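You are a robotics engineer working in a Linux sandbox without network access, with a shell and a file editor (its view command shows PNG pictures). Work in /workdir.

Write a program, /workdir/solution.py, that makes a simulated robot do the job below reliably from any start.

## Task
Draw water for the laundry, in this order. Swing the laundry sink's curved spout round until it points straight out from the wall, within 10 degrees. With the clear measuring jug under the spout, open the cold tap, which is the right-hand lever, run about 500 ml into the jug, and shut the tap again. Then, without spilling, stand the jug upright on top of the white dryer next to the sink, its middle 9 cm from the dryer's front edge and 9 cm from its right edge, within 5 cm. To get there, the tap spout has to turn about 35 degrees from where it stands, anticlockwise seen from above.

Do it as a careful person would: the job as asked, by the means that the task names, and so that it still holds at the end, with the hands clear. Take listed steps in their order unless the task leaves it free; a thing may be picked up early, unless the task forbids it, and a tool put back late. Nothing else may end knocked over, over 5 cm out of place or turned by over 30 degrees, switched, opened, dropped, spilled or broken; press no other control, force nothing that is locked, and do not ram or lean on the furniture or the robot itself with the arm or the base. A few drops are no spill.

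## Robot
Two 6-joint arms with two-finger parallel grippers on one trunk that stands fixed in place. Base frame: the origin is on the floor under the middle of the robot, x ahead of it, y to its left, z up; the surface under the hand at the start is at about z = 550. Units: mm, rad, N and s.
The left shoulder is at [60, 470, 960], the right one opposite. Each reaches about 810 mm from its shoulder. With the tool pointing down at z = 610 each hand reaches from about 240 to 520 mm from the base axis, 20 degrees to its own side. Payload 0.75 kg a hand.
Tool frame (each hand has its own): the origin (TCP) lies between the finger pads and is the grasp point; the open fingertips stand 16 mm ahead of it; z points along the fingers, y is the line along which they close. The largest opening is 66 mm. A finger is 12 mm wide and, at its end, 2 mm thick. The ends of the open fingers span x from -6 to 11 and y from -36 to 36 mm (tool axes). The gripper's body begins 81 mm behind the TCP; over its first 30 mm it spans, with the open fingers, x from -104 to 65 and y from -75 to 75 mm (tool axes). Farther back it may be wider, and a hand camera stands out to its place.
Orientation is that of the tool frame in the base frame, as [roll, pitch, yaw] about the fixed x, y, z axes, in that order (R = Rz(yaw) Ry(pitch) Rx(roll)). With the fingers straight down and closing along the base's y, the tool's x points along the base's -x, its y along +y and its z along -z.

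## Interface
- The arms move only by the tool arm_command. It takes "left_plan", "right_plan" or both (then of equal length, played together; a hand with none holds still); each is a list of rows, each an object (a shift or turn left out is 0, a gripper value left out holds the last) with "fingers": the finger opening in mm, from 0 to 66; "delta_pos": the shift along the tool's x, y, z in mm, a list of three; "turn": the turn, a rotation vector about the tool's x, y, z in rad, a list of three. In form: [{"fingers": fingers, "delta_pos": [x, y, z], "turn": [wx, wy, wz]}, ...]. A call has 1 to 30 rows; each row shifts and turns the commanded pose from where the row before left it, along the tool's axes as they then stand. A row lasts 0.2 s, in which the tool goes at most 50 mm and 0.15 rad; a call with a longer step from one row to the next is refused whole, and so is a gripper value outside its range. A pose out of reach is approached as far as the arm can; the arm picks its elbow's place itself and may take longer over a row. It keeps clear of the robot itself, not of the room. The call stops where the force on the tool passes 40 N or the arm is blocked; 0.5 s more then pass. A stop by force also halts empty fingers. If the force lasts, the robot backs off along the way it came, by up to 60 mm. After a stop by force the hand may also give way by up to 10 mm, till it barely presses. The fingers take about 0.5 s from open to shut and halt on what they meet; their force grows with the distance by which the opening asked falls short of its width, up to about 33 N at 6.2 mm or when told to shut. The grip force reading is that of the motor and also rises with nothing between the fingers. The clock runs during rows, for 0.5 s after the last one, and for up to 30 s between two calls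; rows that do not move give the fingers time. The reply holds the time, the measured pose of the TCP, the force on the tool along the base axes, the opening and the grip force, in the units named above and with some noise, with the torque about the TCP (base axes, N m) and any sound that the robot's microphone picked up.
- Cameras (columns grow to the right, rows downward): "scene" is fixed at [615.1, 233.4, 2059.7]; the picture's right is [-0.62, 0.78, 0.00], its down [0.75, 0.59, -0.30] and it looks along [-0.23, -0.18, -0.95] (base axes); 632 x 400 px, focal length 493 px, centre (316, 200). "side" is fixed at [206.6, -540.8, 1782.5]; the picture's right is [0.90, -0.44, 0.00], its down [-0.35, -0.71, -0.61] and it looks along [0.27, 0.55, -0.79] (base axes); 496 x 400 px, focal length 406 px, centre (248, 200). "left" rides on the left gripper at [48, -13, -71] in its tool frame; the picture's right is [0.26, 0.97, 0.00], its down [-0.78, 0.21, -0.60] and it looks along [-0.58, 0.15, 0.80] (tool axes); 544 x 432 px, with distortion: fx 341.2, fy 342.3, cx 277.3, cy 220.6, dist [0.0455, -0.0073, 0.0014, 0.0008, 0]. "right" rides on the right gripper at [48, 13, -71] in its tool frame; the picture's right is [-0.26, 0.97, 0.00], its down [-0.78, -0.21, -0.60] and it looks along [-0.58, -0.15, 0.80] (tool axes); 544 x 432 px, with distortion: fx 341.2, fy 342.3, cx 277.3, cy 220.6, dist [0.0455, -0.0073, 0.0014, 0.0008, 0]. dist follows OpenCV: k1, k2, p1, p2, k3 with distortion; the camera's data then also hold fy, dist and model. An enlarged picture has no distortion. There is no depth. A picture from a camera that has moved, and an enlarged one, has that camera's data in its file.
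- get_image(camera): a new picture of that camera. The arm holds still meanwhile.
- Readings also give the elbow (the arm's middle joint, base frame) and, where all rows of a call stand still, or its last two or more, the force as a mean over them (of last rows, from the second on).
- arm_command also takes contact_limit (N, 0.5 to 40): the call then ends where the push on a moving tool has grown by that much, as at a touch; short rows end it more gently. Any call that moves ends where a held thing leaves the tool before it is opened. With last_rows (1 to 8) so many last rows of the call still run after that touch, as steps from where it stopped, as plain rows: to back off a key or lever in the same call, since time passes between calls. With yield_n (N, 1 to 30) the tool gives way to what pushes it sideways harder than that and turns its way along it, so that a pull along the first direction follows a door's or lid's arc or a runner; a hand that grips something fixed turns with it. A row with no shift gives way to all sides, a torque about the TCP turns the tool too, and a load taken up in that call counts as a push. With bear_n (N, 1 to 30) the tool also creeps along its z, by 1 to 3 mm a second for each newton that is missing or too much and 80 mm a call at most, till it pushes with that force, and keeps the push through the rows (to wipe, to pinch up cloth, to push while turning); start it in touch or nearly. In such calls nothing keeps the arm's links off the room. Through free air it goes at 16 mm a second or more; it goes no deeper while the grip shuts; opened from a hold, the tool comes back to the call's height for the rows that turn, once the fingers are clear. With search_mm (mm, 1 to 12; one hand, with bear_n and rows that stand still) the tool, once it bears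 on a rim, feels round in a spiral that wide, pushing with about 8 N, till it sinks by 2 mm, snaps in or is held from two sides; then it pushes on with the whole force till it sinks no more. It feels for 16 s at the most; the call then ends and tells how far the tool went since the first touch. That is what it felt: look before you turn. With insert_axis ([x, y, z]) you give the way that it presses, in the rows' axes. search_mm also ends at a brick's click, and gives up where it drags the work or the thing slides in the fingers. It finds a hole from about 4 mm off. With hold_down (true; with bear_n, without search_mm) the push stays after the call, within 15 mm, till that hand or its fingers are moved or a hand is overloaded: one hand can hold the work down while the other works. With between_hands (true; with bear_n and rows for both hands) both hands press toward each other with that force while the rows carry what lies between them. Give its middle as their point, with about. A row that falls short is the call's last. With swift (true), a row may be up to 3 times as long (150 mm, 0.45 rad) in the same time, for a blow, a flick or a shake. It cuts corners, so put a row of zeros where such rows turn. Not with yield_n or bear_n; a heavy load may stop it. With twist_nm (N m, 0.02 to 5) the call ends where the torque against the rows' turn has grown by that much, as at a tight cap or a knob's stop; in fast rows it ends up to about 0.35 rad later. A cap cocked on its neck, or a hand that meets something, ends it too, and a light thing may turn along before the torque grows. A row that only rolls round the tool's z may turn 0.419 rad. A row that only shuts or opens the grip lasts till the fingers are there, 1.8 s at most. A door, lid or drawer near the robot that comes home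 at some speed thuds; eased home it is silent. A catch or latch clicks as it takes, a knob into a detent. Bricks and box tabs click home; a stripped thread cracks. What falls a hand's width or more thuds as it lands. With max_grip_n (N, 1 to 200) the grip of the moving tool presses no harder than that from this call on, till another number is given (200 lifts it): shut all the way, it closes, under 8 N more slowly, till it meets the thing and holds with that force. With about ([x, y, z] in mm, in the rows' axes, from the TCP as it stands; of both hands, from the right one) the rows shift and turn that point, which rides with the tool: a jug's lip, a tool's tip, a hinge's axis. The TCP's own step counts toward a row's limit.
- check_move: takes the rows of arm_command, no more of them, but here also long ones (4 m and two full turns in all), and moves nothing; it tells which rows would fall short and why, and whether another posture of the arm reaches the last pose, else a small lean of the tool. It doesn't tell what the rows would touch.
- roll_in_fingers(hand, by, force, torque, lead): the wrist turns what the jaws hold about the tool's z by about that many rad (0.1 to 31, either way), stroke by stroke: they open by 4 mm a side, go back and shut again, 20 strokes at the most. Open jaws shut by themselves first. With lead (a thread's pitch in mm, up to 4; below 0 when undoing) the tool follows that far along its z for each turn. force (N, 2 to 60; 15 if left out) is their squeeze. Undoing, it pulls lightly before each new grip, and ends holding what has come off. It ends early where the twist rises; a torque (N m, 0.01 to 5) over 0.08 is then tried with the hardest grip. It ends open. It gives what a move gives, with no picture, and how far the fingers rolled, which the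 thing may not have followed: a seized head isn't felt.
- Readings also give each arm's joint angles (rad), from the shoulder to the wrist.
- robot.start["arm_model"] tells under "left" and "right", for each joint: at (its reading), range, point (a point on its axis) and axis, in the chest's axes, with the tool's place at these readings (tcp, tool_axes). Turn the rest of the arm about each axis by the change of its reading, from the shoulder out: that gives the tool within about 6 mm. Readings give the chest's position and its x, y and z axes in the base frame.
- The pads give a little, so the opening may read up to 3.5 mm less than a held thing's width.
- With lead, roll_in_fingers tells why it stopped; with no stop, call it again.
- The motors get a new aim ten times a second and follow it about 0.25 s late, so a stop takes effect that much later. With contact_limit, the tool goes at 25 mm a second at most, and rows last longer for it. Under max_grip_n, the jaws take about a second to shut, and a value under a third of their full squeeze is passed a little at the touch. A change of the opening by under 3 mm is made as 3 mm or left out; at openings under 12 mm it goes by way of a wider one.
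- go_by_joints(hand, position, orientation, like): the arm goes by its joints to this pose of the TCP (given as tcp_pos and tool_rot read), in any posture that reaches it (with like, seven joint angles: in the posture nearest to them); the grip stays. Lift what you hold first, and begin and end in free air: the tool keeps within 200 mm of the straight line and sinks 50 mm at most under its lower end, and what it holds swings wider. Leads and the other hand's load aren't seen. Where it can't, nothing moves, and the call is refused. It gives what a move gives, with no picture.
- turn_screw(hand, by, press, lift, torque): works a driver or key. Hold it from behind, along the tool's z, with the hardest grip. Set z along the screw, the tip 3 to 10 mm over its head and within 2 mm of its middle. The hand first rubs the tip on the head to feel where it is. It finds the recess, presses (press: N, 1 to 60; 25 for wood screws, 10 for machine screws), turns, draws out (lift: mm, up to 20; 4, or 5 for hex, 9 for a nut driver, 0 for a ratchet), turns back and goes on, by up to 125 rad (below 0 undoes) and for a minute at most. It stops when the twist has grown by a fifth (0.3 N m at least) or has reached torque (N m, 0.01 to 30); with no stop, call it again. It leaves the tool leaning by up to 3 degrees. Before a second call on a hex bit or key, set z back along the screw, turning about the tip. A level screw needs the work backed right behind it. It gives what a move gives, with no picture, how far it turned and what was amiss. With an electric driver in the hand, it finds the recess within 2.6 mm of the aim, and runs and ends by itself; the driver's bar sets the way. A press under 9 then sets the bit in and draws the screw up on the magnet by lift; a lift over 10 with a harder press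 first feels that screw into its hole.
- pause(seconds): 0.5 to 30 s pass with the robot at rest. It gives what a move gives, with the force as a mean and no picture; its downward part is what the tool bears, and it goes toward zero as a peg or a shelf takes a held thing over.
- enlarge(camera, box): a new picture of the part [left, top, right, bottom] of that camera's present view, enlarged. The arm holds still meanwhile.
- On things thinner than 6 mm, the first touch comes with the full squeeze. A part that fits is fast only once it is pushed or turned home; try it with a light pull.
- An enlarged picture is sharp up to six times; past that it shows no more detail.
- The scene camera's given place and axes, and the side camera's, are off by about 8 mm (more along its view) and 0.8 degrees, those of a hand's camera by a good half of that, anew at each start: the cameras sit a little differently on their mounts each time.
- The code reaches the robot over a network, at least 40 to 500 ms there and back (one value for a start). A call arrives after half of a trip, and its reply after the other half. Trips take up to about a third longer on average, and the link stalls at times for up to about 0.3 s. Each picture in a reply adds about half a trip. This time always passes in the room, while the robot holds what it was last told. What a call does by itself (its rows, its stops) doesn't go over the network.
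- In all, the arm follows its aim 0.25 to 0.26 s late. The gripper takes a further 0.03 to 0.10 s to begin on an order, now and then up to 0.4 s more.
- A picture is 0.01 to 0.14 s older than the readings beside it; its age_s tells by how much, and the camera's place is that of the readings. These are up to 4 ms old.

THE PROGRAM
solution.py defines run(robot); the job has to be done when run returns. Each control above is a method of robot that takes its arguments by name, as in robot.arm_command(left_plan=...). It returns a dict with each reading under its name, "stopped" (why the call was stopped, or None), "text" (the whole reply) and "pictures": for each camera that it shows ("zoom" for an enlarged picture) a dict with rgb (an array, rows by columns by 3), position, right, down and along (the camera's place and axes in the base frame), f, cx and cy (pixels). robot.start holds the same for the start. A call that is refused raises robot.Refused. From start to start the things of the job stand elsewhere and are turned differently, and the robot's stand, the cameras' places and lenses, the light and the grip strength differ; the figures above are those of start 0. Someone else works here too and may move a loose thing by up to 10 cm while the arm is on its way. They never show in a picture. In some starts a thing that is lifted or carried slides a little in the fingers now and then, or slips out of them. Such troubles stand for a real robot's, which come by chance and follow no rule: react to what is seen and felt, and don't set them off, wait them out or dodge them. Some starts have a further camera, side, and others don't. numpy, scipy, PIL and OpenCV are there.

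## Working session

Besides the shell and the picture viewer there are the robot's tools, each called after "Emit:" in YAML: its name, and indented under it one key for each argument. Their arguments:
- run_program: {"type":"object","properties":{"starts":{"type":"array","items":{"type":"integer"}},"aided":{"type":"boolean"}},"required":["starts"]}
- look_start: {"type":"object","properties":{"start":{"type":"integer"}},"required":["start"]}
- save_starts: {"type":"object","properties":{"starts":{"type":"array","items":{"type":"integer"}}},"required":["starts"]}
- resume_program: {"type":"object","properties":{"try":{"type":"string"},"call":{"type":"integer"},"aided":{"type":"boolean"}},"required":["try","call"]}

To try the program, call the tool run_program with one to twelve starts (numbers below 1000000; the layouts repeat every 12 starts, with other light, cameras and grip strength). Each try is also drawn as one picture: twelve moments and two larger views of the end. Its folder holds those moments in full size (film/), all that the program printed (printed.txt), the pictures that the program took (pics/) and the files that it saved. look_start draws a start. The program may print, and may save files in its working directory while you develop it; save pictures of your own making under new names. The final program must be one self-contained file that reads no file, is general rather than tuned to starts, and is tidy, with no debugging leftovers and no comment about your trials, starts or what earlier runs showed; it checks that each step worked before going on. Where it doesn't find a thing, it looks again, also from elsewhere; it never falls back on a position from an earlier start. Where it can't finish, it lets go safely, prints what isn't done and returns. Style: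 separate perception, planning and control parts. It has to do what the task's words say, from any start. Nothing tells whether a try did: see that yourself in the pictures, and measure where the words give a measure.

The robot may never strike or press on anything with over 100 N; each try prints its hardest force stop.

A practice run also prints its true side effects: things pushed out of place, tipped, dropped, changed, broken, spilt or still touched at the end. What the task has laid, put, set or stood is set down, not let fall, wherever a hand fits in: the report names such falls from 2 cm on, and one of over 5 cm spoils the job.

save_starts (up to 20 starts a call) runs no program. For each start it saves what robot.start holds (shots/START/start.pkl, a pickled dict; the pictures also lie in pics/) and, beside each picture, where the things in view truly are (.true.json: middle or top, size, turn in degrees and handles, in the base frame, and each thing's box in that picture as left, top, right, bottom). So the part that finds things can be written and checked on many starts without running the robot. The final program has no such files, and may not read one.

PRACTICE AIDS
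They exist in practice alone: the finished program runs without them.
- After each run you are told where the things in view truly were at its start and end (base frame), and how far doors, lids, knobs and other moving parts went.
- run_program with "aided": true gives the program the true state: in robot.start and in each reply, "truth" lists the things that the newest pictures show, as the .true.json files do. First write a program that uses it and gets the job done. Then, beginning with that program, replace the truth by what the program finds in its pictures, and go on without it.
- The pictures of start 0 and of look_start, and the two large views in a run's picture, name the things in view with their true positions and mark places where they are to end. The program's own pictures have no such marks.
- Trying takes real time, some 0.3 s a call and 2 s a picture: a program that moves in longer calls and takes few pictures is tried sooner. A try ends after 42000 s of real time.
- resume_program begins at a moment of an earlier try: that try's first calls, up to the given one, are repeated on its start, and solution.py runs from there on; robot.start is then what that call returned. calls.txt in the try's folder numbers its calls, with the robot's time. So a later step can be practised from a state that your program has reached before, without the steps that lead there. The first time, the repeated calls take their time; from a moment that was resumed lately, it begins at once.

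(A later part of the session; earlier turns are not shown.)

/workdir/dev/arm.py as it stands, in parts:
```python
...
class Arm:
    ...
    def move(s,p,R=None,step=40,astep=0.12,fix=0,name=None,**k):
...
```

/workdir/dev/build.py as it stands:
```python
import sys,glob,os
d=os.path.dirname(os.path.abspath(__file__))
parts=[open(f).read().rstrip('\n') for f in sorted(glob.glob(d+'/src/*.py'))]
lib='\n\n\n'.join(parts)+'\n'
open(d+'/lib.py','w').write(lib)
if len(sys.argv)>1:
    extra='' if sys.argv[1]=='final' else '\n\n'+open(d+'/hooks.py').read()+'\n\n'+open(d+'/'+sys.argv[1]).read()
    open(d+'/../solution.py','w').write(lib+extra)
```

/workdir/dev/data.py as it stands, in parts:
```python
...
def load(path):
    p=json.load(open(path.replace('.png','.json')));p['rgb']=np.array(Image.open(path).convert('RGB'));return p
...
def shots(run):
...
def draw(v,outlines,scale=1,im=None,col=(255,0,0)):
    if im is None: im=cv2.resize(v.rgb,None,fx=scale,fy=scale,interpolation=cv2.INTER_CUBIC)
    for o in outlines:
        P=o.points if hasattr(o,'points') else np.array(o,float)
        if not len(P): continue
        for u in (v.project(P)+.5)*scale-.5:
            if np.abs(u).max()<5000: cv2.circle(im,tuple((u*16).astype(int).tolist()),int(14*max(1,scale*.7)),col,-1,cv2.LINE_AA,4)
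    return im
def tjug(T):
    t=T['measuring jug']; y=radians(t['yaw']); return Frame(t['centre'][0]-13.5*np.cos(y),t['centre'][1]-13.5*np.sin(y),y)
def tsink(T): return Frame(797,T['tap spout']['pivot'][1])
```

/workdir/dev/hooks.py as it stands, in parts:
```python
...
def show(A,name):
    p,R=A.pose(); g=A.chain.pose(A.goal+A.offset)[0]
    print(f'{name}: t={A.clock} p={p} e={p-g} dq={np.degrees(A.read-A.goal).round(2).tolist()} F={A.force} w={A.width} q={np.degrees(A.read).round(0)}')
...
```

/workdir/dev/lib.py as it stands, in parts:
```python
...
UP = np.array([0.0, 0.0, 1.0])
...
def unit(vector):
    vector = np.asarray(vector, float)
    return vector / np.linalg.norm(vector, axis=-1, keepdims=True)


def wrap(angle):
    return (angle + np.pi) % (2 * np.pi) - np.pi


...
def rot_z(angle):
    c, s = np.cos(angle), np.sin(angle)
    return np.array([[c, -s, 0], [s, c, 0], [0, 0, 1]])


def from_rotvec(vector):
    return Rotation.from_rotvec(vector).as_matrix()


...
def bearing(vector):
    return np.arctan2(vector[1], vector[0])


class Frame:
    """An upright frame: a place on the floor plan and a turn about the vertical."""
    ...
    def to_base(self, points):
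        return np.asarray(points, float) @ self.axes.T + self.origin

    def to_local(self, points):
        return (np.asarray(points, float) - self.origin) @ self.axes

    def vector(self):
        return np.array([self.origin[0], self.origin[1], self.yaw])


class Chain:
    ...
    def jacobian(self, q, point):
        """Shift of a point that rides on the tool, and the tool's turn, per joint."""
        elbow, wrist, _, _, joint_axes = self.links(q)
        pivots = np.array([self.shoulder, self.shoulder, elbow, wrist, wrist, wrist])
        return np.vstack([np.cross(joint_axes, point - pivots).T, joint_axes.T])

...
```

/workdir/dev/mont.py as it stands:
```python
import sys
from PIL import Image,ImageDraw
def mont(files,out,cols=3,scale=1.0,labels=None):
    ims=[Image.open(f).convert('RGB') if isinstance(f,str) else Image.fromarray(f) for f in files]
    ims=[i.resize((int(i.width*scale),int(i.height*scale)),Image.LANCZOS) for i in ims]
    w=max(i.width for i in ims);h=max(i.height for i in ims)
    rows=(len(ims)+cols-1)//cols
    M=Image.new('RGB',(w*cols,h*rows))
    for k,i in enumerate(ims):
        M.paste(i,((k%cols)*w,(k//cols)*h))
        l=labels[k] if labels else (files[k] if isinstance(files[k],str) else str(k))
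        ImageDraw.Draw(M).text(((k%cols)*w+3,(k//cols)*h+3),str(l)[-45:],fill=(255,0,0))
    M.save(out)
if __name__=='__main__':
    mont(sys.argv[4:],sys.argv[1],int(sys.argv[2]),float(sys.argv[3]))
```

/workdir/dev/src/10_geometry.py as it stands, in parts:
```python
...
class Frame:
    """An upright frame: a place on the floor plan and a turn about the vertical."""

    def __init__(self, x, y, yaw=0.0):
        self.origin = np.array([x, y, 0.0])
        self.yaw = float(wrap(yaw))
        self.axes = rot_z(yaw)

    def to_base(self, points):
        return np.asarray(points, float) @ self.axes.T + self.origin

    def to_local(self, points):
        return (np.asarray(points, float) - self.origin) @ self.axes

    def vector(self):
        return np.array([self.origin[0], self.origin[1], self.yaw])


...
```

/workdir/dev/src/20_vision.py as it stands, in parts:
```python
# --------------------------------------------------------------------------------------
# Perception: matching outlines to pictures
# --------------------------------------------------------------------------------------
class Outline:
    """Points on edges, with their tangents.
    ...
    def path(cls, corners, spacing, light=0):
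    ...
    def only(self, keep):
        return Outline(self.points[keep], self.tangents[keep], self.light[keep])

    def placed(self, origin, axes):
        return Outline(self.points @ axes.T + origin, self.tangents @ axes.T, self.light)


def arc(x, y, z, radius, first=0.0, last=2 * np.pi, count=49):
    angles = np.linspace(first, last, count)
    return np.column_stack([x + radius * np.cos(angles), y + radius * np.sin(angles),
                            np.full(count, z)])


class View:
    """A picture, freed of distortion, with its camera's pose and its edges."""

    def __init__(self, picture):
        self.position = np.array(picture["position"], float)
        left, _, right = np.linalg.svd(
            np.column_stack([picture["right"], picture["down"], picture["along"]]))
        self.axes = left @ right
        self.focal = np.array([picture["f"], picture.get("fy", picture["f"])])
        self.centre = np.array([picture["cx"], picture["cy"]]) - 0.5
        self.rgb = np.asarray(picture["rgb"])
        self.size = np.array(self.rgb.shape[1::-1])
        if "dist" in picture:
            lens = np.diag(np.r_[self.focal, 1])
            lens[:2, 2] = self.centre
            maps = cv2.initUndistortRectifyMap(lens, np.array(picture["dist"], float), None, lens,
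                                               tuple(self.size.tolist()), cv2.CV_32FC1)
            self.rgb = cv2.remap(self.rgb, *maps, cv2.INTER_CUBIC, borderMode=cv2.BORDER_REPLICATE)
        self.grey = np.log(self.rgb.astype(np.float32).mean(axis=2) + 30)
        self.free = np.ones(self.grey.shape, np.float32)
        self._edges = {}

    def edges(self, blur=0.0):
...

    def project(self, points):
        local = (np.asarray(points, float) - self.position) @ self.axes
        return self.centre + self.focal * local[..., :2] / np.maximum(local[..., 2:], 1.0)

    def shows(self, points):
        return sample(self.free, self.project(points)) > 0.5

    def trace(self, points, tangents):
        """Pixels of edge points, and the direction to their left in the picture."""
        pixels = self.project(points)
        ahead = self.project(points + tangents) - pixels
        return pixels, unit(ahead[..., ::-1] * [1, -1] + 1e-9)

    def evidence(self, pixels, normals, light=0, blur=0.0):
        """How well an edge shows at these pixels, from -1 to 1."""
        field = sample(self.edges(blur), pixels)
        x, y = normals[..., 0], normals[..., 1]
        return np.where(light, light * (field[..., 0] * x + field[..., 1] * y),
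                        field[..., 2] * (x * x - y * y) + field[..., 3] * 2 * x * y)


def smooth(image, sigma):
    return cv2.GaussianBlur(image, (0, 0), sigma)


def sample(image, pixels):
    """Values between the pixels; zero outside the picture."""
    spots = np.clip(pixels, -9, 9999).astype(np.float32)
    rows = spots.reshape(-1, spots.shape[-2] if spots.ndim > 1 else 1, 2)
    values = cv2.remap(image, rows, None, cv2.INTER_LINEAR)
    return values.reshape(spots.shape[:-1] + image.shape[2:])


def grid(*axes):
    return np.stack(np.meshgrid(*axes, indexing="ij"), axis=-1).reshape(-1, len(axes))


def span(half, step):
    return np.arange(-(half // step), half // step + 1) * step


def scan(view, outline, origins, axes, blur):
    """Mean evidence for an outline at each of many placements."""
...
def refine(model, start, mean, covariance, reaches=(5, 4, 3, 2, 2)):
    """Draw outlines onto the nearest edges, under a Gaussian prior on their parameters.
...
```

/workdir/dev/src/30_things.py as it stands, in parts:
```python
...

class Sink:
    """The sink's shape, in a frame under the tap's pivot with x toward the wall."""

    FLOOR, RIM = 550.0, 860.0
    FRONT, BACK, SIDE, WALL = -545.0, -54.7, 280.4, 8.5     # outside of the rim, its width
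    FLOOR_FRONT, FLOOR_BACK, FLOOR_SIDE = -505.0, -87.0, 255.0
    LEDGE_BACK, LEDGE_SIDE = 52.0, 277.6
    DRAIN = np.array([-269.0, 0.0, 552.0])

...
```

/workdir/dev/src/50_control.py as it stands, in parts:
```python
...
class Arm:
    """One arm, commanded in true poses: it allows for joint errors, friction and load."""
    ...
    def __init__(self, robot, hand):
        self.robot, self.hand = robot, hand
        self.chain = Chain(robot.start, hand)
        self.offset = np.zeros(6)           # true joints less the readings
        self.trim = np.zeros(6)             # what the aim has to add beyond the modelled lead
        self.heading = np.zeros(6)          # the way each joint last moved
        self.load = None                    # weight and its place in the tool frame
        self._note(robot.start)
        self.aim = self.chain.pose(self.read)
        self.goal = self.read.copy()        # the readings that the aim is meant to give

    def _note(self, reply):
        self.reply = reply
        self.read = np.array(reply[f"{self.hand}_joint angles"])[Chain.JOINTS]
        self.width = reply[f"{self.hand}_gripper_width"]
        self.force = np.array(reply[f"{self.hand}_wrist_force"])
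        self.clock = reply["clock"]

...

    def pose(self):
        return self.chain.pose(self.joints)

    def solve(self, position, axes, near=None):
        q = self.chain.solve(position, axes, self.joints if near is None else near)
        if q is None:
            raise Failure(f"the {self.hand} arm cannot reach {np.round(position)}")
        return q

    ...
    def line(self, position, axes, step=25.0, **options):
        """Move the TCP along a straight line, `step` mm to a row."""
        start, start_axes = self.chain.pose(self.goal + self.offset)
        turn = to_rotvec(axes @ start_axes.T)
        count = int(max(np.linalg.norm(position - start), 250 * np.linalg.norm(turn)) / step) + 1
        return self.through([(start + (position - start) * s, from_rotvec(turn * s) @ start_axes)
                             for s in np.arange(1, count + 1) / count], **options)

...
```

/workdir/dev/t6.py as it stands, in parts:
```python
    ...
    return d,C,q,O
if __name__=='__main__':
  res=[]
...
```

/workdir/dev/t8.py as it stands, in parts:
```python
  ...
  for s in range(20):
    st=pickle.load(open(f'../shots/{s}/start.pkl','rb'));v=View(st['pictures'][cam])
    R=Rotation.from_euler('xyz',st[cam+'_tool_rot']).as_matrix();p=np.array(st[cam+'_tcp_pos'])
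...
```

```bash
cd /workdir/dev; cat > src/40_eyes.py <<'E'
# --------------------------------------------------------------------------------------
# Perception: where the cameras and the hands truly are
# --------------------------------------------------------------------------------------

def as_seen(outline, view, error):
    """Move an outline so that the view shows it as a camera that is off by `error` would."""
    return outline.placed(-view.position - error[:3], np.eye(3)).placed(
        view.position, from_rotvec(-error[3:]))


def register(view, outline, covariance):
    """Error of a camera's pose (shift, turn), found from an outline of known place."""
    turn_spread = np.sqrt(np.trace(covariance[3:, 3:]) / 3)
    start = np.zeros(6)
    if turn_spread > radians(0.5):
        rays = outline.placed(-view.position, np.eye(3))
        rays = rays.only(unit(rays.points) @ view.axes[:, 2] > 0.5)
        half = 3.5 * turn_spread
        turns = grid(span(half, radians(0.6)), span(half, radians(0.6)),
                     span(half, radians(1.4))) @ view.axes.T
        if len(rays.points):
            origins = np.tile(view.position, (len(turns), 1))
            start[3:] = turns[scan(view, rays, origins, from_rotvec(-turns), 2.5).argmax()]

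    def model(error, guess):
        return [(view, as_seen(outline, view, error).only(
            view.shows(as_seen(outline, view, guess).points)))]

    return refine(model, start, np.zeros(6), covariance, (7, 6, 4, 3, 3, 2, 2))


def finger_outline():
    """The ends of the open fingers as the hand's camera sees them, in the tool frame."""
    def finger(side):
        upper, lower = np.array([8.5, 33.0 * side, 15.6]), np.array([-1.7, 33.0 * side, 15.6])
        outer = upper + [0, side, 0]
        return (Outline.path([outer + [5.8, 14.0 * side, -30], outer], 2.5, -side)
                + Outline.path([upper, lower], 1.3, -side)
                + Outline.path([lower, lower + [-10.3, 2.7 * side, -30]], 2.5, -side))

    return finger(1) + finger(-1)


def mask_fingers(view):
    """Leave out the dark shapes that reach in from the lower border of a hand's picture."""
    level = np.log(30 + 0.33 * np.percentile(view.rgb.mean(axis=2), 80))
    dark = cv2.morphologyEx((smooth(view.grey, 1.5) < level).astype(np.uint8), cv2.MORPH_OPEN,
                            np.ones((5, 5), np.uint8))
    labels = cv2.connectedComponents(dark)[1]
    third = view.size[1] // 3
    fingers = np.isin(labels, np.r_[labels[-1], labels[third:, 0], labels[third:, -1]]) & (dark > 0)
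    view.free = 1 - cv2.dilate(fingers.astype(np.float32), np.ones((9, 9), np.uint8))


class Eye:
    """A hand's camera. Each look at the sink also teaches it the errors of its arm.

    The errors are a shift of the arm's foot, an offset of each joint and the camera's seat
    on the gripper; a Kalman filter keeps them and hands the first two to the arm.
    """

    SPREAD = np.r_[20, 20, 3, radians([1.2, 0.8, 0.8, 2.2, 1.0, 2.2]), [4.5] * 3, radians([0.3] * 3)]
    PER_PICTURE = np.r_[[1.5] * 3, radians([0.25] * 3)]
    GOOD_MATCH = 0.45

    def __init__(self, robot, arm):
        self.robot, self.arm = robot, arm
        self.errors, self.covariance = np.zeros(15), np.diag(self.SPREAD ** 2)
        self.residue = np.zeros(6)      # what the newest picture showed beyond the filter
        self.view = None

    def _effect(self, view, of_arm=True):
        """Shift and turn of the camera for each of the errors."""
        effect = np.zeros((6, 15))
        effect[:3, 9:12] = effect[3:, 12:] = self.arm.chain.pose(self.arm.read)[1]
        if of_arm:
            effect[:3, :3] = np.eye(3)
            effect[:, 3:9] = self.arm.chain.jacobian(self.arm.read, view.position)
        return effect

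    def _learn(self, effect, expected, error, left):
        gain = self.covariance @ effect.T @ np.linalg.inv(expected)
        self.errors = self.errors + gain @ error
        self.covariance = self.covariance - gain @ (expected - left) @ gain.T
        self.arm.shift, self.arm.offset = self.errors[:3], self.errors[3:9]
        return error - effect @ gain @ error

    def _place(self, view):
        view.move(self._effect(view) @ self.errors + self.residue)
        return view

    def find_fingers(self, picture):
        """Learn the camera's seat from where the open fingers show."""
        view = View(picture)
        position, axes = self.arm.chain.pose(self.arm.read)
        fingers = finger_outline().placed(position, axes)
        shifts = grid(span(13, 1.0), span(13, 1.0), span(13.5, 1.5))
        scores = view.evidence(*view.trace(fingers.points - shifts[:, None], fingers.tangents),
                               fingers.light, blur=2.5).mean(axis=1)
        effect = self._effect(view, of_arm=False)
        expected = effect @ self.covariance @ effect.T + np.diag((self.PER_PICTURE / 3) ** 2)
        error, left, match = refine(lambda error, _: [(view, as_seen(fingers, view, error))],
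                                    np.r_[shifts[scores.argmax()], 0, 0, 0], np.zeros(6),
                                    expected, (8, 6, 4, 3, 2))
        if match > 0.7:
            self._learn(effect, expected, error, left)
        return match > 0.7

    def take(self, picture, landmarks=None):
        """Place a picture truly; `landmarks(eye position)` gives the outline to check it by."""
        view = View(picture)
        mask_fingers(view)
        self.residue, effect = np.zeros(6), self._effect(view)
        self._place(view)
        view.match = 0.0
        if landmarks is not None:
            expected = effect @ self.covariance @ effect.T + np.diag(self.PER_PICTURE ** 2)
            error, left, view.match = register(view, landmarks(view.position), expected)
            if view.match > self.GOOD_MATCH and error @ np.linalg.solve(expected, error) < 40:
                self.residue = self._learn(effect, expected, error, left)
                view.move(error)
            else:
                view.match = 0.0
        self.view = view
        return view

    def look(self, landmarks=None):
        hand = self.arm.hand
        return self.take(self.robot.get_image(camera=hand)["pictures"][hand], landmarks)

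    def zoom(self, point, half_height):
        """An enlarged picture round a point, from where the last look was taken."""
        view = self.view
        depth = max((point - view.position) @ view.axes[:, 2], 50.0)
        half = np.clip(half_height * view.focal[1] / depth / view.size[1], 1 / 12, 1 / 2) * view.size
        middle = np.clip(view.project(point), half, view.size - half)
        box = np.r_[np.ceil(middle - half), np.floor(middle + half)].astype(int).tolist()
        return self.take_zoom(self.robot.enlarge(camera=self.arm.hand, box=box)["pictures"]["zoom"])

    def take_zoom(self, picture):
        close = self._place(View(picture))
        rows, columns = np.indices(close.grey.shape)
        rays = (np.dstack([columns, rows]) - close.centre) / close.focal
        close.free = sample(self.view.free, self.view.centre + self.view.focal * rays)
        return close
E
python3 - <<'E'
s=open('src/20_vision.py').read()
s=s.replace('''    def project(self, points):''','''    def move(self, error):
        self.position = self.position + error[:3]
        self.axes = from_rotvec(error[3:]) @ self.axes

    def project(self, points):''')
s=s.replace("        self._edges = {}\n","        self.match = 0.0\n        self._edges = {}\n")
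open('src/20_vision.py','w').write(s)
s=open('src/50_control.py').read()
s=s.replace("        self.offset = np.zeros(6) ","        self.shift = np.zeros(3)            # true place of the arm's foot less the given one\n        self.offset = np.zeros(6) ")
s=s.replace('''    def pose(self):
        return self.chain.pose(self.joints)
''','''    def pose(self, q=None):
        position, axes = self.chain.pose(self.joints if q is None else q)
        return position + self.shift, axes
''').replace("q = self.chain.solve(position, axes, self.joints","q = self.chain.solve(position - self.shift, axes, self.joints").replace("start, start_axes = self.chain.pose(self.goal + self.offset)","start, start_axes = self.pose(self.goal + self.offset)")
open('src/50_control.py','w').write(s)
s=open('src/30_things.py').read()
s=s[:s.index('class Sink')]+'''class Sink(Frame):
    """The sink, as a frame under the tap's pivot with x toward the wall."""

    FLOOR, RIM = 550.0, 860.0
    FRONT, BACK, SIDE, WALL = -545.0, -54.7, 280.4, 8.5     # outside of the rim, its width
    FLOOR_FRONT, FLOOR_BACK, FLOOR_SIDE = -505.0, -87.0, 255.0
    LEDGE_BACK, LEDGE_SIDE = 52.0, 277.6
    DRAIN = np.array([-269.0, 0.0, 552.0])

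    @classmethod
    def outline(cls):
        def rim(inset):
            corners = [(cls.BACK - 38, cls.SIDE - 38), (cls.FRONT + 38, cls.SIDE - 38),
                       (cls.FRONT + 38, 38 - cls.SIDE), (cls.BACK - 38, 38 - cls.SIDE)]
            return np.vstack([arc(x, y, cls.RIM, 38 - inset, i * np.pi / 2, (i + 1) * np.pi / 2, 7)
                              for i, (x, y) in enumerate(corners)])

        inner = rim(cls.WALL)
        ledge = [[x, y * cls.LEDGE_SIDE, cls.RIM] for x, y in
                 ((-42, -1), (cls.LEDGE_BACK, -1), (cls.LEDGE_BACK, 1), (-42, 1))]
        return (Outline.path(rim(0), 16, 1) + Outline.path(np.vstack([inner, inner[0]]), 16, -1)
                + Outline.path(ledge, 16, 1) + Outline.path(arc(*cls.DRAIN, 30.2), 6, -1)
                + Outline.path(arc(*cls.DRAIN, 20.4), 8, 1))

    def in_sight(self, eye, points):
        """Which points the sink's own walls do not hide from an eye."""
        eye, points = self.to_local(eye), self.to_local(points)
        low = points[:, 2] < self.RIM - 20
        if eye[2] < self.RIM + 20:
            return low
        x, y, _ = (points + (self.RIM - points[:, 2:]) / (eye[2] - points[:, 2:]) * (eye - points)).T
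        return ~low | ((x > self.FRONT + self.WALL) & (x < self.BACK)
                       & (np.abs(y) < self.SIDE - self.WALL))

    def landmarks(self, eye):
        outline = self.outline().placed(self.origin, self.axes)
        return outline.only(self.in_sight(eye, outline.points))


def find_upright(view, outline, xs, ys, yaws, blur):
    """The places of a grid where an outline shows best, the best first."""
    places = grid(xs, ys, yaws)
    scores = scan(view, outline, places * [1, 1, 0], from_rotvec(places * [0, 0, 1]), blur)
    return places[np.argsort(-scores)]


def find_sink(picture):
    """The sink in the picture of a fixed camera, with the quality of the match."""
    view, outline = View(picture), Sink.outline()
    sparse = outline.only(np.arange(len(outline.points)) % 2 == 0)
    rough = find_upright(view, sparse, 800 + span(160, 10), -250 + span(250, 10),
                         span(radians(16), radians(2)), 2.0)[0]

    def model(place, guess):
        frame, guessed = Sink(*place), Sink(*guess)
        points = guessed.to_base(outline.points)
        keep = view.shows(points) & guessed.in_sight(view.position, points)
        return [(view, outline.only(keep).placed(frame.origin, frame.axes))]

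    place, _, match = refine(model, rough, rough, np.diag([15, 15, radians(2)]) ** 2)
    return Sink(*place), match
'''
open('src/30_things.py','w').write(s)
E
cat >> data.py <<'E'
class Dummy:
    def __init__(s,st): s.start=st
def replay(run,true_sink=False,verbose=False):
    "calibrated views of a logged run"
    st,S=shots(run);r=Dummy(st);A={h:Arm(r,h) for h in('left','right')};E={h:Eye(r,A[h]) for h in A};T=tsink(S[-1]['truth'])
    sink=Sink(*T.vector()) if true_sink else find_sink(load(run+'/pics/000_scene.png'))[0]
    for h in A: E[h].find_fingers(load(run+f'/pics/000_{h}.png'))
    for s in S:
        h=s['cam']
        if h not in A: continue
        A[h]._note(s['read']);p=load(s['file'])
        if s['zoom']: s['view']=E[h].take_zoom(p)
        else:
            before=A[h].pose()[0];s['view']=E[h].take(p,sink.landmarks);s['jump']=A[h].pose()[0]-before
            if verbose: print(s['tag'],'match %.2f'%s['view'].match,'jump',s['jump'],'res',E[h].residue[:3],np.degrees(E[h].residue[3:]))
        s['pose']=A[h].pose()
    return sink,S,E
E
cat > t9.py <<'E'
from data import *
import time
for s in range(20):
    st=pickle.load(open(f'../shots/{s}/start.pkl','rb'));y0=[t for t in json.load(open(f'../shots/{s}/pics/000_scene.true.json'))['things'] if t['name']=='tap spout'][0]['pivot'][1];o=[]
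    for c in('scene','side'):
        t=time.time();k,m=find_sink(st['pictures'][c]);o.append(f'{c} {k.origin[:2]-[797,y0]} {np.degrees(k.yaw):.1f} m={m:.2f}')
    r=Dummy(st);A=Arm(r,'right');E=Eye(r,A);k=find_sink(st['pictures']['scene'])[0];ok=E.find_fingers(st['pictures']['right']);v=E.take(st['pictures']['right'],k.landmarks)
    print(s,*o,ok,'%.2f'%v.match,'shift',A.shift,'%.1fs'%(time.time()-t))
for run in sorted(glob.glob('../runs/012*')):
    k,S,E=replay(run);print(run[-8:],' '.join(f"{s['tag']}:{s['view'].match:.1f}/{np.linalg.norm(s['jump']):.0f}" for s in S if not s['zoom']),E['right'].errors[9:12])
E
python3 build.py; python3 t9.py
```

```text
0 scene [4.7 1.2] -0.3 m=0.54 side [ -1.2 -14.4] -0.5 m=0.55 True 0.71 shift [5.6 5.7 0. ] 2.2s
1 scene [ 15.1 -10.6] -0.9 m=0.74 side [2.5 1.7] 0.3 m=0.66 True 0.69 shift [ 9.5  3.  -1.1] 1.9s
2 scene [-3.  -5.2] -0.0 m=0.76 side [ 6.4 16. ] -0.1 m=0.79 True 0.77 shift [-0.3 -5.4 -0.5] 2.5s
3 scene [ 7.5 -9.1] -0.2 m=0.60 side [-4.   6.3] -0.2 m=0.60 True 0.73 shift [ 5.7 -6.8 -0.2] 1.9s
4 scene [-15.    6.2] -1.2 m=0.74 side [3.1 0.2] -0.1 m=0.65 True 0.74 shift [-11.   16.    0.4] 2.2s
5 scene [-0.   3.9] 0.8 m=0.67 side [-12.2  -3.1] 0.1 m=0.71 True 0.71 shift [-3.6 -1.3 -1.7] 1.9s
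6 scene [9.4 5.6] 0.6 m=0.72 side [-2.7  2.1] 0.4 m=0.69 True 0.76 shift [7.6 5.7 0.1] 2.0s
7 scene [18.  -9.8] -0.3 m=0.65 side [-7.6 -2.2] -0.6 m=0.66 True 0.74 shift [ 25.2 -18.4  -0.1] 1.9s
8 scene [-24.3 -10.8] 0.3 m=0.48 side [-11.9   7.3] -0.6 m=0.66 True 0.65 shift [-18.1 -15.   -0.2] 1.7s
9 scene [-14.2   6.9] -0.6 m=0.58 side [-5.6  7.2] -0.1 m=0.59 True 0.67 shift [-10.9  17.1  -0.2] 1.7s
10 scene [-6.4 -3.4] 0.1 m=0.56 side [ 4.  -0.2] -1.5 m=0.59 True 0.71 shift [ -1.6 -11.3   1. ] 1.7s
11 scene [ -1.  -10.7] -0.6 m=0.71 side [3.4 5.6] -0.4 m=0.66 True 0.76 shift [-1.3 -6.6 -1.2] 1.7s
12 scene [-14.4   8.2] 0.4 m=0.37 side [-9.7 -7.1] -0.8 m=0.64 True 0.70 shift [-14.1   5.4  -0.6] 1.7s
13 scene [-5.2 -3.7] 0.3 m=0.72 side [-2.3 -5.4] 0.1 m=0.63 True 0.72 shift [-7.8 -1.8 -1.3] 2.0s
14 scene [ 3.2 -6.3] 0.3 m=0.51 side [-4.  -5.3] 0.2 m=0.65 True 0.68 shift [ 6.  -9.3 -0.2] 1.9s
15 scene [-10.3   5.1] -0.7 m=0.67 side [-10.5  -2.8] -0.1 m=0.78 True 0.72 shift [-10.   10.5  -0. ] 2.0s
16 scene [-16.3  11.3] 0.0 m=0.62 side [-15.7   2.6] 0.3 m=0.73 True 0.75 shift [-12.9   9.5  -0.1] 1.9s
17 scene [-27.8  -5.4] 0.2 m=0.73 side [ 0.  13.8] -0.0 m=0.78 True 0.69 shift [-26.8  -2.3  -1.2] 2.0s
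18 scene [4.6 1.3] 0.6 m=0.76 side [-6.3 -3.6] -0.1 m=0.61 True 0.70 shift [6.2 3.1 0.2] 1.8s
19 scene [-1.5 -2. ] -0.3 m=0.74 side [  2.5 -16.9] -0.4 m=0.76 True 0.74 shift [  8.5 -11.9   0.1] 2.0s
_start12 start:0.7/16 l1:0.8/15 l2:0.7/3 a:0.7/1 b:0.9/0 c:0.7/1 d:0.7/0 e:0.7/1 f:0.7/0 g:0.9/0 h:0.9/0 i:0.8/1 j:0.6/0 l:0.6/0 m:0.6/0 n0:0.0/0 n:0.0/0 l3:0.8/1 dry:0.8/1 [-3.6 -0.  -0.4]
_start15 start:0.7/15 l1:0.8/19 l2:0.7/7 a:0.6/1 b:0.7/0 c:0.5/1 d:0.7/0 e:0.8/1 f:0.7/0 g:0.8/0 h:0.9/0 i:0.9/0 j:0.5/0 l:0.6/0 m:0.6/0 n0:0.0/0 n:0.0/0 l3:0.8/1 dry:0.9/0 [1.2 0.6 4. ]
_start20 start:0.7/19 l1:0.7/17 l2:0.6/8 a:0.7/4 b:0.9/0 c:0.7/1 d:0.7/0 e:0.8/0 f:0.8/0 g:0.9/0 h:0.9/0 i:0.9/1 j:0.6/0 l:0.6/0 m:0.6/0 n0:0.0/0 n:0.0/0 l3:0.8/0 dry:0.7/1 [2.3 3.9 0.8]
_start21 start:0.7/26 l1:0.5/56 l2:0.0/0 a:0.7/2 b:0.8/1 c:0.7/1 d:0.6/1 e:0.7/0 f:0.8/0 g:0.7/0 h:0.7/0 i:0.8/1 j:0.6/0 l:0.6/0 m:0.6/1 n0:0.0/0 n:0.0/0 l3:0.0/0 dry:0.7/0 [ 0.1 -2.9 -3.2]
_start22 start:0.7/20 l1:0.7/16 l2:0.6/27 a:0.7/0 b:0.9/1 c:0.8/1 d:0.7/1 e:0.8/1 f:0.8/0 g:0.9/0 h:0.9/0 i:0.9/1 j:0.5/0 l:0.6/0 m:0.7/0 n0:0.0/0 n:0.0/0 l3:0.8/2 dry:0.7/1 [-6.  -5.2  7.6]
_start30 start:0.7/47 l1:0.8/46 l2:0.7/23 a:0.7/3 b:0.9/0 c:0.7/0 d:0.7/0 e:0.8/0 f:0.7/0 g:0.9/0 h:0.9/0 i:0.9/0 j:0.6/0 l:0.6/0 m:0.6/0 n0:0.0/0 n:0.0/0 l3:0.8/1 dry:0.7/0 [-1.6 -1.5  3.4]
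```

```bash
cd /workdir/dev; cat > t10.py <<'E'
from data import *
names='rr H lip lw lz rb zb hw zt zu ro ri zl rob rib sr sb'.split()
g0=np.array([59,145,14,.45,0,50,4,10,135,125,100,89,33,98,89,59.5,52.])
def jug(g,eye):
    rr,H,lip,lw,lz,rb,zb,hw,zt,zu,ro,ri,zl,rob,rib,sr,sb=g
    def ring(r,z,a,b,n):
        t=np.linspace(a,b,n);return np.column_stack([r*np.cos(t),r*np.sin(t),z+0*t]),np.column_stack([-np.sin(t),np.cos(t),0*t])
    def rim(t):
        b=np.exp(-(wrap(t-np.pi)/lw)**2);r=rr+lip*b;return np.column_stack([r*np.cos(t),r*np.sin(t),H+lz*b])
    def seg(a,b,n):
        a=np.array(a,float);b=np.array(b,float);t=(np.arange(n)[:,None]+.5)/n;return Outline(a+(b-a)*t,np.tile(unit(b-a),(n,1)))
    t=np.linspace(0,2*np.pi,72,endpoint=False);O=Outline(rim(t),unit(rim(t+.01)-rim(t-.01)))+Outline(*ring(rb,zb,0,6.15,40))
    apex=-sb*145/(sr-sb);k=(sr-sb)/145;d=np.hypot(*eye[:2]);half=np.arccos(np.clip((sb+k*eye[2])/d,-1,1))
    for s in(1,-1):
        a=bearing(eye)+s*half;u=np.array([np.cos(a),np.sin(a),0]);O=O+seg(u*(sb+k*8)+[0,0,8],u*(sb+k*115)+[0,0,115],16)
        O=O+seg([ro,s*hw,115],[rob,s*hw,zl+5],10)+seg([ri,s*hw,115],[rib,s*hw,zl+5],10)+seg([62,s*hw,zt],[88,s*hw,zt],4)+seg([62,s*hw,zu],[84,s*hw,zu],4)
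    return O
if __name__=='__main__':
  V=[]
  for run in sorted(glob.glob('../runs/012*')):
    k,S,E=replay(run,True);J=tjug(S[-1]['truth'])
    V+=[(s['view'],J,run[-7:]+s['tag']) for s,p in zip(S[1:],S) if s['zoom'] and p['view'].match>0]
  pickle.dump(V,open('/tmp/jv.pkl','wb'))
  def model(x,_):
    out=[]
    for i,(v,J,_) in enumerate(V):
        F=Frame(*(J.vector()+x[len(g0)+3*i:][:3]));out.append((v,jug(x[:len(g0)],F.to_local(v.position)).placed(F.origin,F.axes)))
    return out
  x0=np.r_[g0,np.zeros(3*len(V))];sg=np.full(len(g0),3.);sg[3]=.1
  x,C,q=refine(model,x0,x0,np.diag(np.r_[sg,np.tile([1.5,1.5,.02],len(V))]**2),(6,5,4,3,3,2,2))
  print(dict(zip(names,x[:len(g0)].round(2).tolist())),q);D=x[len(g0):].reshape(-1,3);print(D.mean(0),D.std(0))
  M=model(x,x);ims=[]
  for i in (1,5,6,9,10,13,16,17):
    v,o=M[i];hp=smooth(v.grey,.8)-smooth(v.grey,4);im=np.repeat(np.clip(128+hp*2000,0,255).astype(np.uint8)[...,None],3,2);im=cv2.resize(im,None,fx=1.6,fy=1.6)
    c=(v.project(o.points).mean(0)*1.6).astype(int);im=draw(v,[o],1.6,im);ims.append(im[max(0,c[1]-260):c[1]+240,max(0,c[0]-230):c[0]+230])
  mont(ims,'m.png',4,1)
E
python3 t10.py
```

```text
{'rr': 55.09, 'H': 143.04, 'lip': 14.13, 'lw': 0.42, 'lz': -0.07, 'rb': 48.67, 'zb': 3.78, 'hw': 9.75, 'zt': 133.0, 'zu': 125.89, 'ro': 98.96, 'ri': 89.55, 'zl': 33.26, 'rob': 96.67, 'rib': 93.31, 'sr': 57.64, 'sb': 47.44} 0.0255008753850356
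[-0.2  0.5  0. ] [0.6 1.3 0. ]
```

View /workdir/dev/m.png

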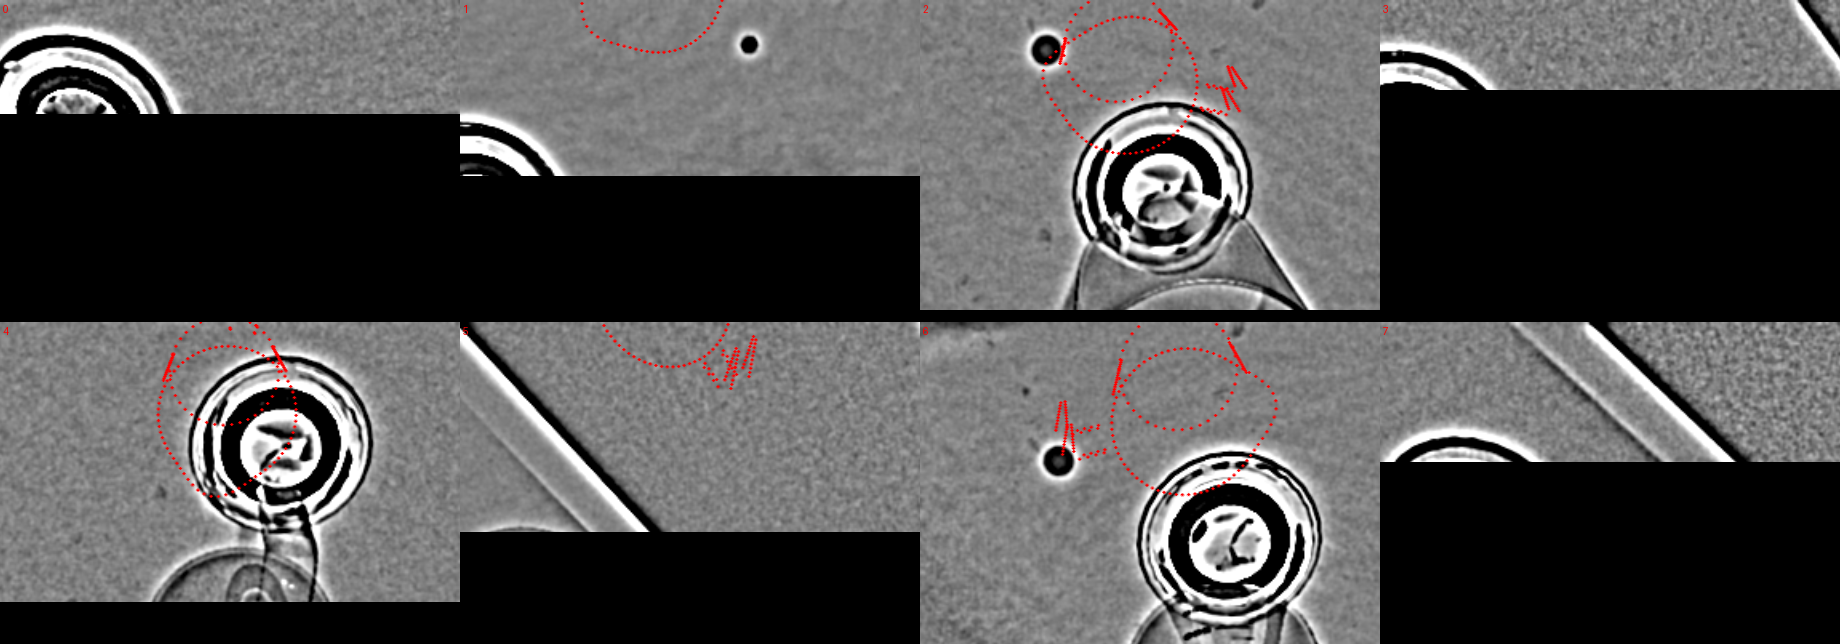

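```bash
cd /workdir/dev; python3 - <<'E'
s=open('src/10_geometry.py').read()
s=s.replace("def __init__(self, x, y, yaw=0.0):\n        self.origin = np.array([x, y, 0.0])","def __init__(self, x, y, yaw=0.0, z=0.0):\n        self.origin = np.array([x, y, z], float)").replace('"""An upright frame: a place on the floor plan and a turn about the vertical."""','"""An upright frame: a place and a turn about the vertical."""')
open('src/10_geometry.py','w').write(s)
s=open('t10.py').read().replace("[3*i:][:3]))","XX").replace("3*i:][:3]));out","3*i:][:3]),550);out");open('t10.py','w').write(s)
E
python3 build.py; python3 t10.py
```

```text
{'rr': 59.47, 'H': 147.41, 'lip': 12.09, 'lw': 0.31, 'lz': -0.32, 'rb': 49.73, 'zb': 5.05, 'hw': 11.93, 'zt': 135.7, 'zu': 135.51, 'ro': 96.86, 'ri': 95.67, 'zl': 32.94, 'rob': 95.02, 'rib': 93.26, 'sr': 59.61, 'sb': 49.38} 0.6132088305607191
[ 0.9  0.3 -0. ] [0.9 1.1 0. ]
```

View /workdir/dev/m.png

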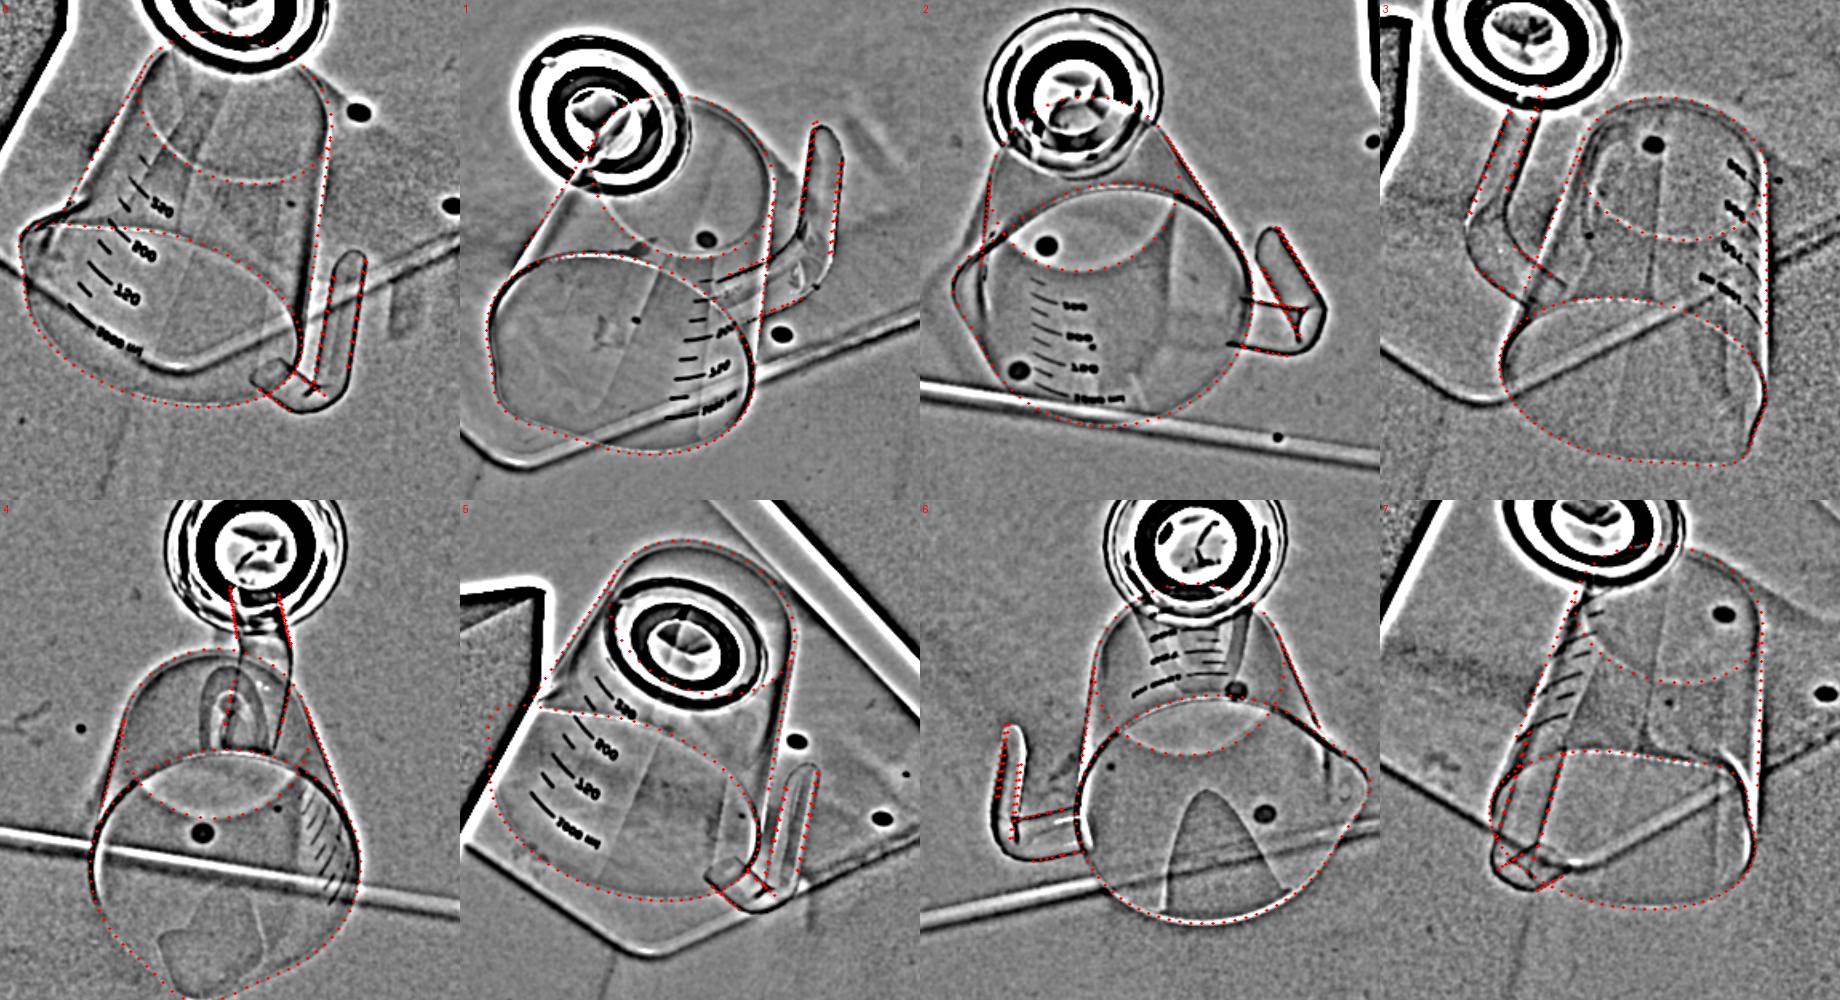

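```bash
cd /workdir/dev; python3 - <<'E'
s=open('src/20_vision.py').read()
s=s.replace('''class View:''','''def tube(corners, eye, spacing, half_width, half_depth, light=0):
    """The two sides of a bent tube as an eye sees them; its width lies along y."""
    core = Outline.path(corners, spacing)
    across = unit(np.cross(core.tangents, core.points - eye))
    deep = unit(np.cross(core.tangents, [0, 1, 0]))
    wide = np.cross(deep, core.tangents)
    a, b = (half * np.sum(across * axis, axis=1, keepdims=True)
            for half, axis in ((half_width, wide), (half_depth, deep)))
    side = (half_width * a * wide + half_depth * b * deep) / np.hypot(a, b)
    return (Outline(core.points + side, core.tangents, light)
            + Outline(core.points - side, core.tangents, -light))


class View:''')
open('src/20_vision.py','w').write(s)
s=open('src/30_things.py').read().replace("FLOOR, RIM = 550.0, 860.0","FLOOR, RIM = 551.0, 860.0")
s+='''

class Jug(Frame):
    """The jug, as a frame in the middle of its base with x toward its handle."""

    HEIGHT, TOP_RADIUS, FOOT_RADIUS, WALL, BOTTOM = 145.5, 59.7, 50.0, 2.5, 4.0
    LIP, LIP_WIDTH = 12.0, 0.31
    HANDLE = np.array([[62, 0, 134], [84, 0, 134], [92, 0, 130], [96, 0, 121], [94, 0, 36]])

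    @classmethod
    def radius(cls, height):
        return cls.FOOT_RADIUS + (cls.TOP_RADIUS - cls.FOOT_RADIUS) * height / cls.HEIGHT

    @classmethod
    def body(cls, eye, lip=0.0):
        rim = arc(0, 0, cls.HEIGHT, cls.TOP_RADIUS, count=97)
        bulge = lip * np.exp(-(np.linspace(-np.pi, np.pi, 97) / cls.LIP_WIDTH) ** 2)
        rim[:, :2] *= 1 + bulge[:, None] / cls.TOP_RADIUS
        outline = Outline.path(rim, 6) + Outline.path(arc(0, 0, cls.BOTTOM, cls.FOOT_RADIUS), 9)
        half = np.arccos(min(cls.radius(eye[2]) / np.hypot(*eye[:2]), 1.0))
        for angle in bearing(eye) + np.array([half, -half]):
            ends = np.array([[cls.radius(height), 0, height] for height in (10.0, 130.0)])
            outline += Outline.path(ends @ rot_z(angle).T, 8)
        return outline

    def outline(self, eye):
        eye = self.to_local(eye)
        outline = self.body(eye, self.LIP) + tube(self.HANDLE, eye, 6, 12, 4.5)
        return outline.placed(self.origin, self.axes)


def fit_jug(views, jug, reaches=(7, 5, 4, 3, 2)):
    """Refine a jug's place; returns it with the match in the parts that are in sight."""
    height = jug.origin[2]

    def model(place, guess):
        return [(view, Jug(*place, height).outline(view.position).only(
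            view.shows(Jug(*guess, height).outline(view.position).points))) for view in views]

    place, _, match = refine(model, jug.vector(), jug.vector(),
                             np.diag([6, 6, radians(8)]) ** 2, reaches)
    return Jug(*place, height), match


def jug_score(views, jug, blur):
    return np.mean([view.evidence(*view.trace(outline.points, outline.tangents), blur=blur).mean()
                    for view in views for outline in [jug.outline(view.position)]])


def find_jug(views, middle, half):
    """The upright jug within `half` of a point of the surface it stands on, and its score."""
    places = middle + grid(span(half, 3.0), span(half, 3.0), [0.0])
    scores = np.zeros(len(places))
    blurs = [1.5 * view.focal[0] / np.linalg.norm(middle - view.position) for view in views]
    for view, blur in zip(views, blurs):
        eye = view.position - middle
        body = Jug.body(np.array([np.hypot(*eye[:2]), 0, eye[2]]))
        facing = np.outer(bearing((view.position - places).T), UP)
        scores += scan(view, body, places, from_rotvec(facing), blur)
    found = []
    for _ in range(3):
        x, y, z = place = places[scores.argmax()]
        scores[np.linalg.norm(places - place, axis=1) < 12] = -np.inf
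        turned = [Jug(x, y, yaw, z) for yaw in radians(np.arange(0, 360, 4))]
        jug = max(turned, key=lambda jug: jug_score(views, jug, np.mean(blurs)))
        found.append(fit_jug(views, jug)[0])
    return max(((jug, jug_score(views, jug, 0.0)) for jug in found), key=lambda pair: pair[1])
'''
open('src/30_things.py','w').write(s)
E
python3 build.py; cat > t11.py <<'E'
from data import *
import time
ALL=[]
for run in sorted(glob.glob('../runs/012*')):
    k,S,E=replay(run,True);J=tjug(S[-1]['truth']);o=[];t=time.time();ALL.append((k,S))
    for s,p in zip(S,[S[0]]+S):
        if s['tag'] in('start','l2','a','b','g','h','i') and (p if s['zoom'] else s)['view'].match>0:
            j,q=find_jug([s['view']],k.to_base([-230,0,Sink.FLOOR]),150);e=j.vector()-J.vector()
            o.append(f"{s['tag']}{'Z'*s['zoom']}:{np.hypot(*e[:2]):.0f}/{np.degrees(wrap(e[2])):.0f}/{q:.2f}")
    print(run[-7:],' '.join(o),'%.0fs'%(time.time()-t))
pickle.dump([(k,[dict(s,view=s['view']) for s in S if s['tag'] in('start','m','n0','n','l','c') and not s['zoom']]) for k,S in ALL],open('/tmp/tv.pkl','wb'))
E
python3 t11.py; cat > t12.py <<'E'
from data import *
names='px py0 py1 pr zt rr R zc zo ty tz'.split()
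g0=np.array([0,66,75,6,997,11,95,1115,1061,0,0.])
def tap(g,eye,ang):
    px,py0,py1,pr,zt,rr,R,zc,zo,_,_=g;O=None
    def tb(c,e,n,r):
        c=np.array(c,float);L=np.linalg.norm(np.diff(c,axis=0),axis=1).sum();return tube(c,e,L/n,r,r)
    for s in(1,-1):
        o=tb([[px,s*py0,930],[px,s*py1,zt-3]],eye,10,pr)+Outline([[px-pr,s*py1+d,zt] for d in(-2,0,2)],[[0,1,0]]*3);O=o if O is None else O+o
    t=np.linspace(0,np.pi,25);A=np.column_stack([-R+R*np.cos(t),0*t,zc+R*np.sin(t)]);F=rot_z(ang);e=eye@F
    sp=tb([[0,0,960],[0,0,zc]],e,12,rr)+tb(A,e,20,rr)+tb([[-2*R,0,zc],[-2*R,0,zo+3]],e,5,rr)
    return O+sp.placed(np.zeros(3),F)
V=[(s['view'],k,s['tag']) for k,S in pickle.load(open('/tmp/tv.pkl','rb')) for s in S if s['cam']=='right']
def model(x,g):
    f=lambda x,v,k:tap(x,k.to_local(v.position),radians(-35)).placed(k.origin,k.axes)
    return [(v,f(x,v,k).only(v.shows(f(g,v,k).points))) for v,k,t in V if t not in('n','n0')]
x,C,q=refine(model,g0,g0,np.diag(np.full(len(g0),3.))**2,(4,3,3,2,2));print(dict(zip(names,x.round(1).tolist())),q)
mont([draw(v,[tap(x,k.to_local(v.position),radians(-35)).placed(k.origin,k.axes)]) for v,k,t in V[3:6]+V[9:12]+V[15:18]+V[27:30]],'m.png',3,1)
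E
python3 t12.py
```

```text
start12 start:1/167/0.45 startZ:1/0/0.63 l2:1/-0/0.37 l2Z:1/-0/0.49 a:1/134/0.52 aZ:1/135/0.60 b:1/140/0.59 bZ:1/139/0.62 g:2/0/0.53 h:0/0/0.61 i:0/0/0.51 5s
start15 start:3/0/0.39 startZ:3/-0/0.60 l2:3/-1/0.53 l2Z:1/-0/0.69 a:3/-1/0.54 aZ:2/-1/0.63 b:3/-1/0.51 bZ:3/-1/0.60 g:3/-1/0.51 h:3/-1/0.40 i:4/129/0.29 7s
start20 start:5/1/0.34 startZ:4/0/0.52 l2:5/-19/0.34 l2Z:4/-1/0.46 a:5/-0/0.35 aZ:3/0/0.53 b:4/0/0.37 bZ:3/0/0.49 g:4/0/0.45 h:6/-0/0.42 i:5/-0/0.49 5s
start21 start:1/-3/0.40 startZ:1/0/0.53 l2:2/-5/0.45 l2Z:1/0/0.53 a:0/0/0.48 aZ:0/0/0.62 b:0/0/0.41 bZ:1/0/0.56 g:1/0/0.38 h:1/-0/0.35 i:1/-0/0.41 6s
start22 start:4/-1/0.46 startZ:3/-0/0.64 l2:75/-131/0.24 l2Z:2/1/0.40 a:1/-0/0.56 aZ:1/0/0.66 b:2/-0/0.57 bZ:2/-0/0.64 g:2/1/0.58 h:3/0/0.57 i:2/0/0.51 5s
start30 start:2/0/0.49 startZ:2/0/0.70 l2:3/0/0.38 l2Z:1/0/0.50 a:1/-1/0.52 aZ:1/-1/0.67 b:2/-1/0.64 bZ:2/-1/0.70 g:2/-0/0.64 h:2/-1/0.57 i:2/-0/0.56 7s
{'px': 0.1, 'py0': 64.4, 'py1': 76.7, 'pr': 4.9, 'zt': 999.6, 'rr': 10.5, 'R': 95.0, 'zc': 1114.2, 'zo': 1061.0, 'ty': 0.0, 'tz': 0.0} 0.8543320403244892
```

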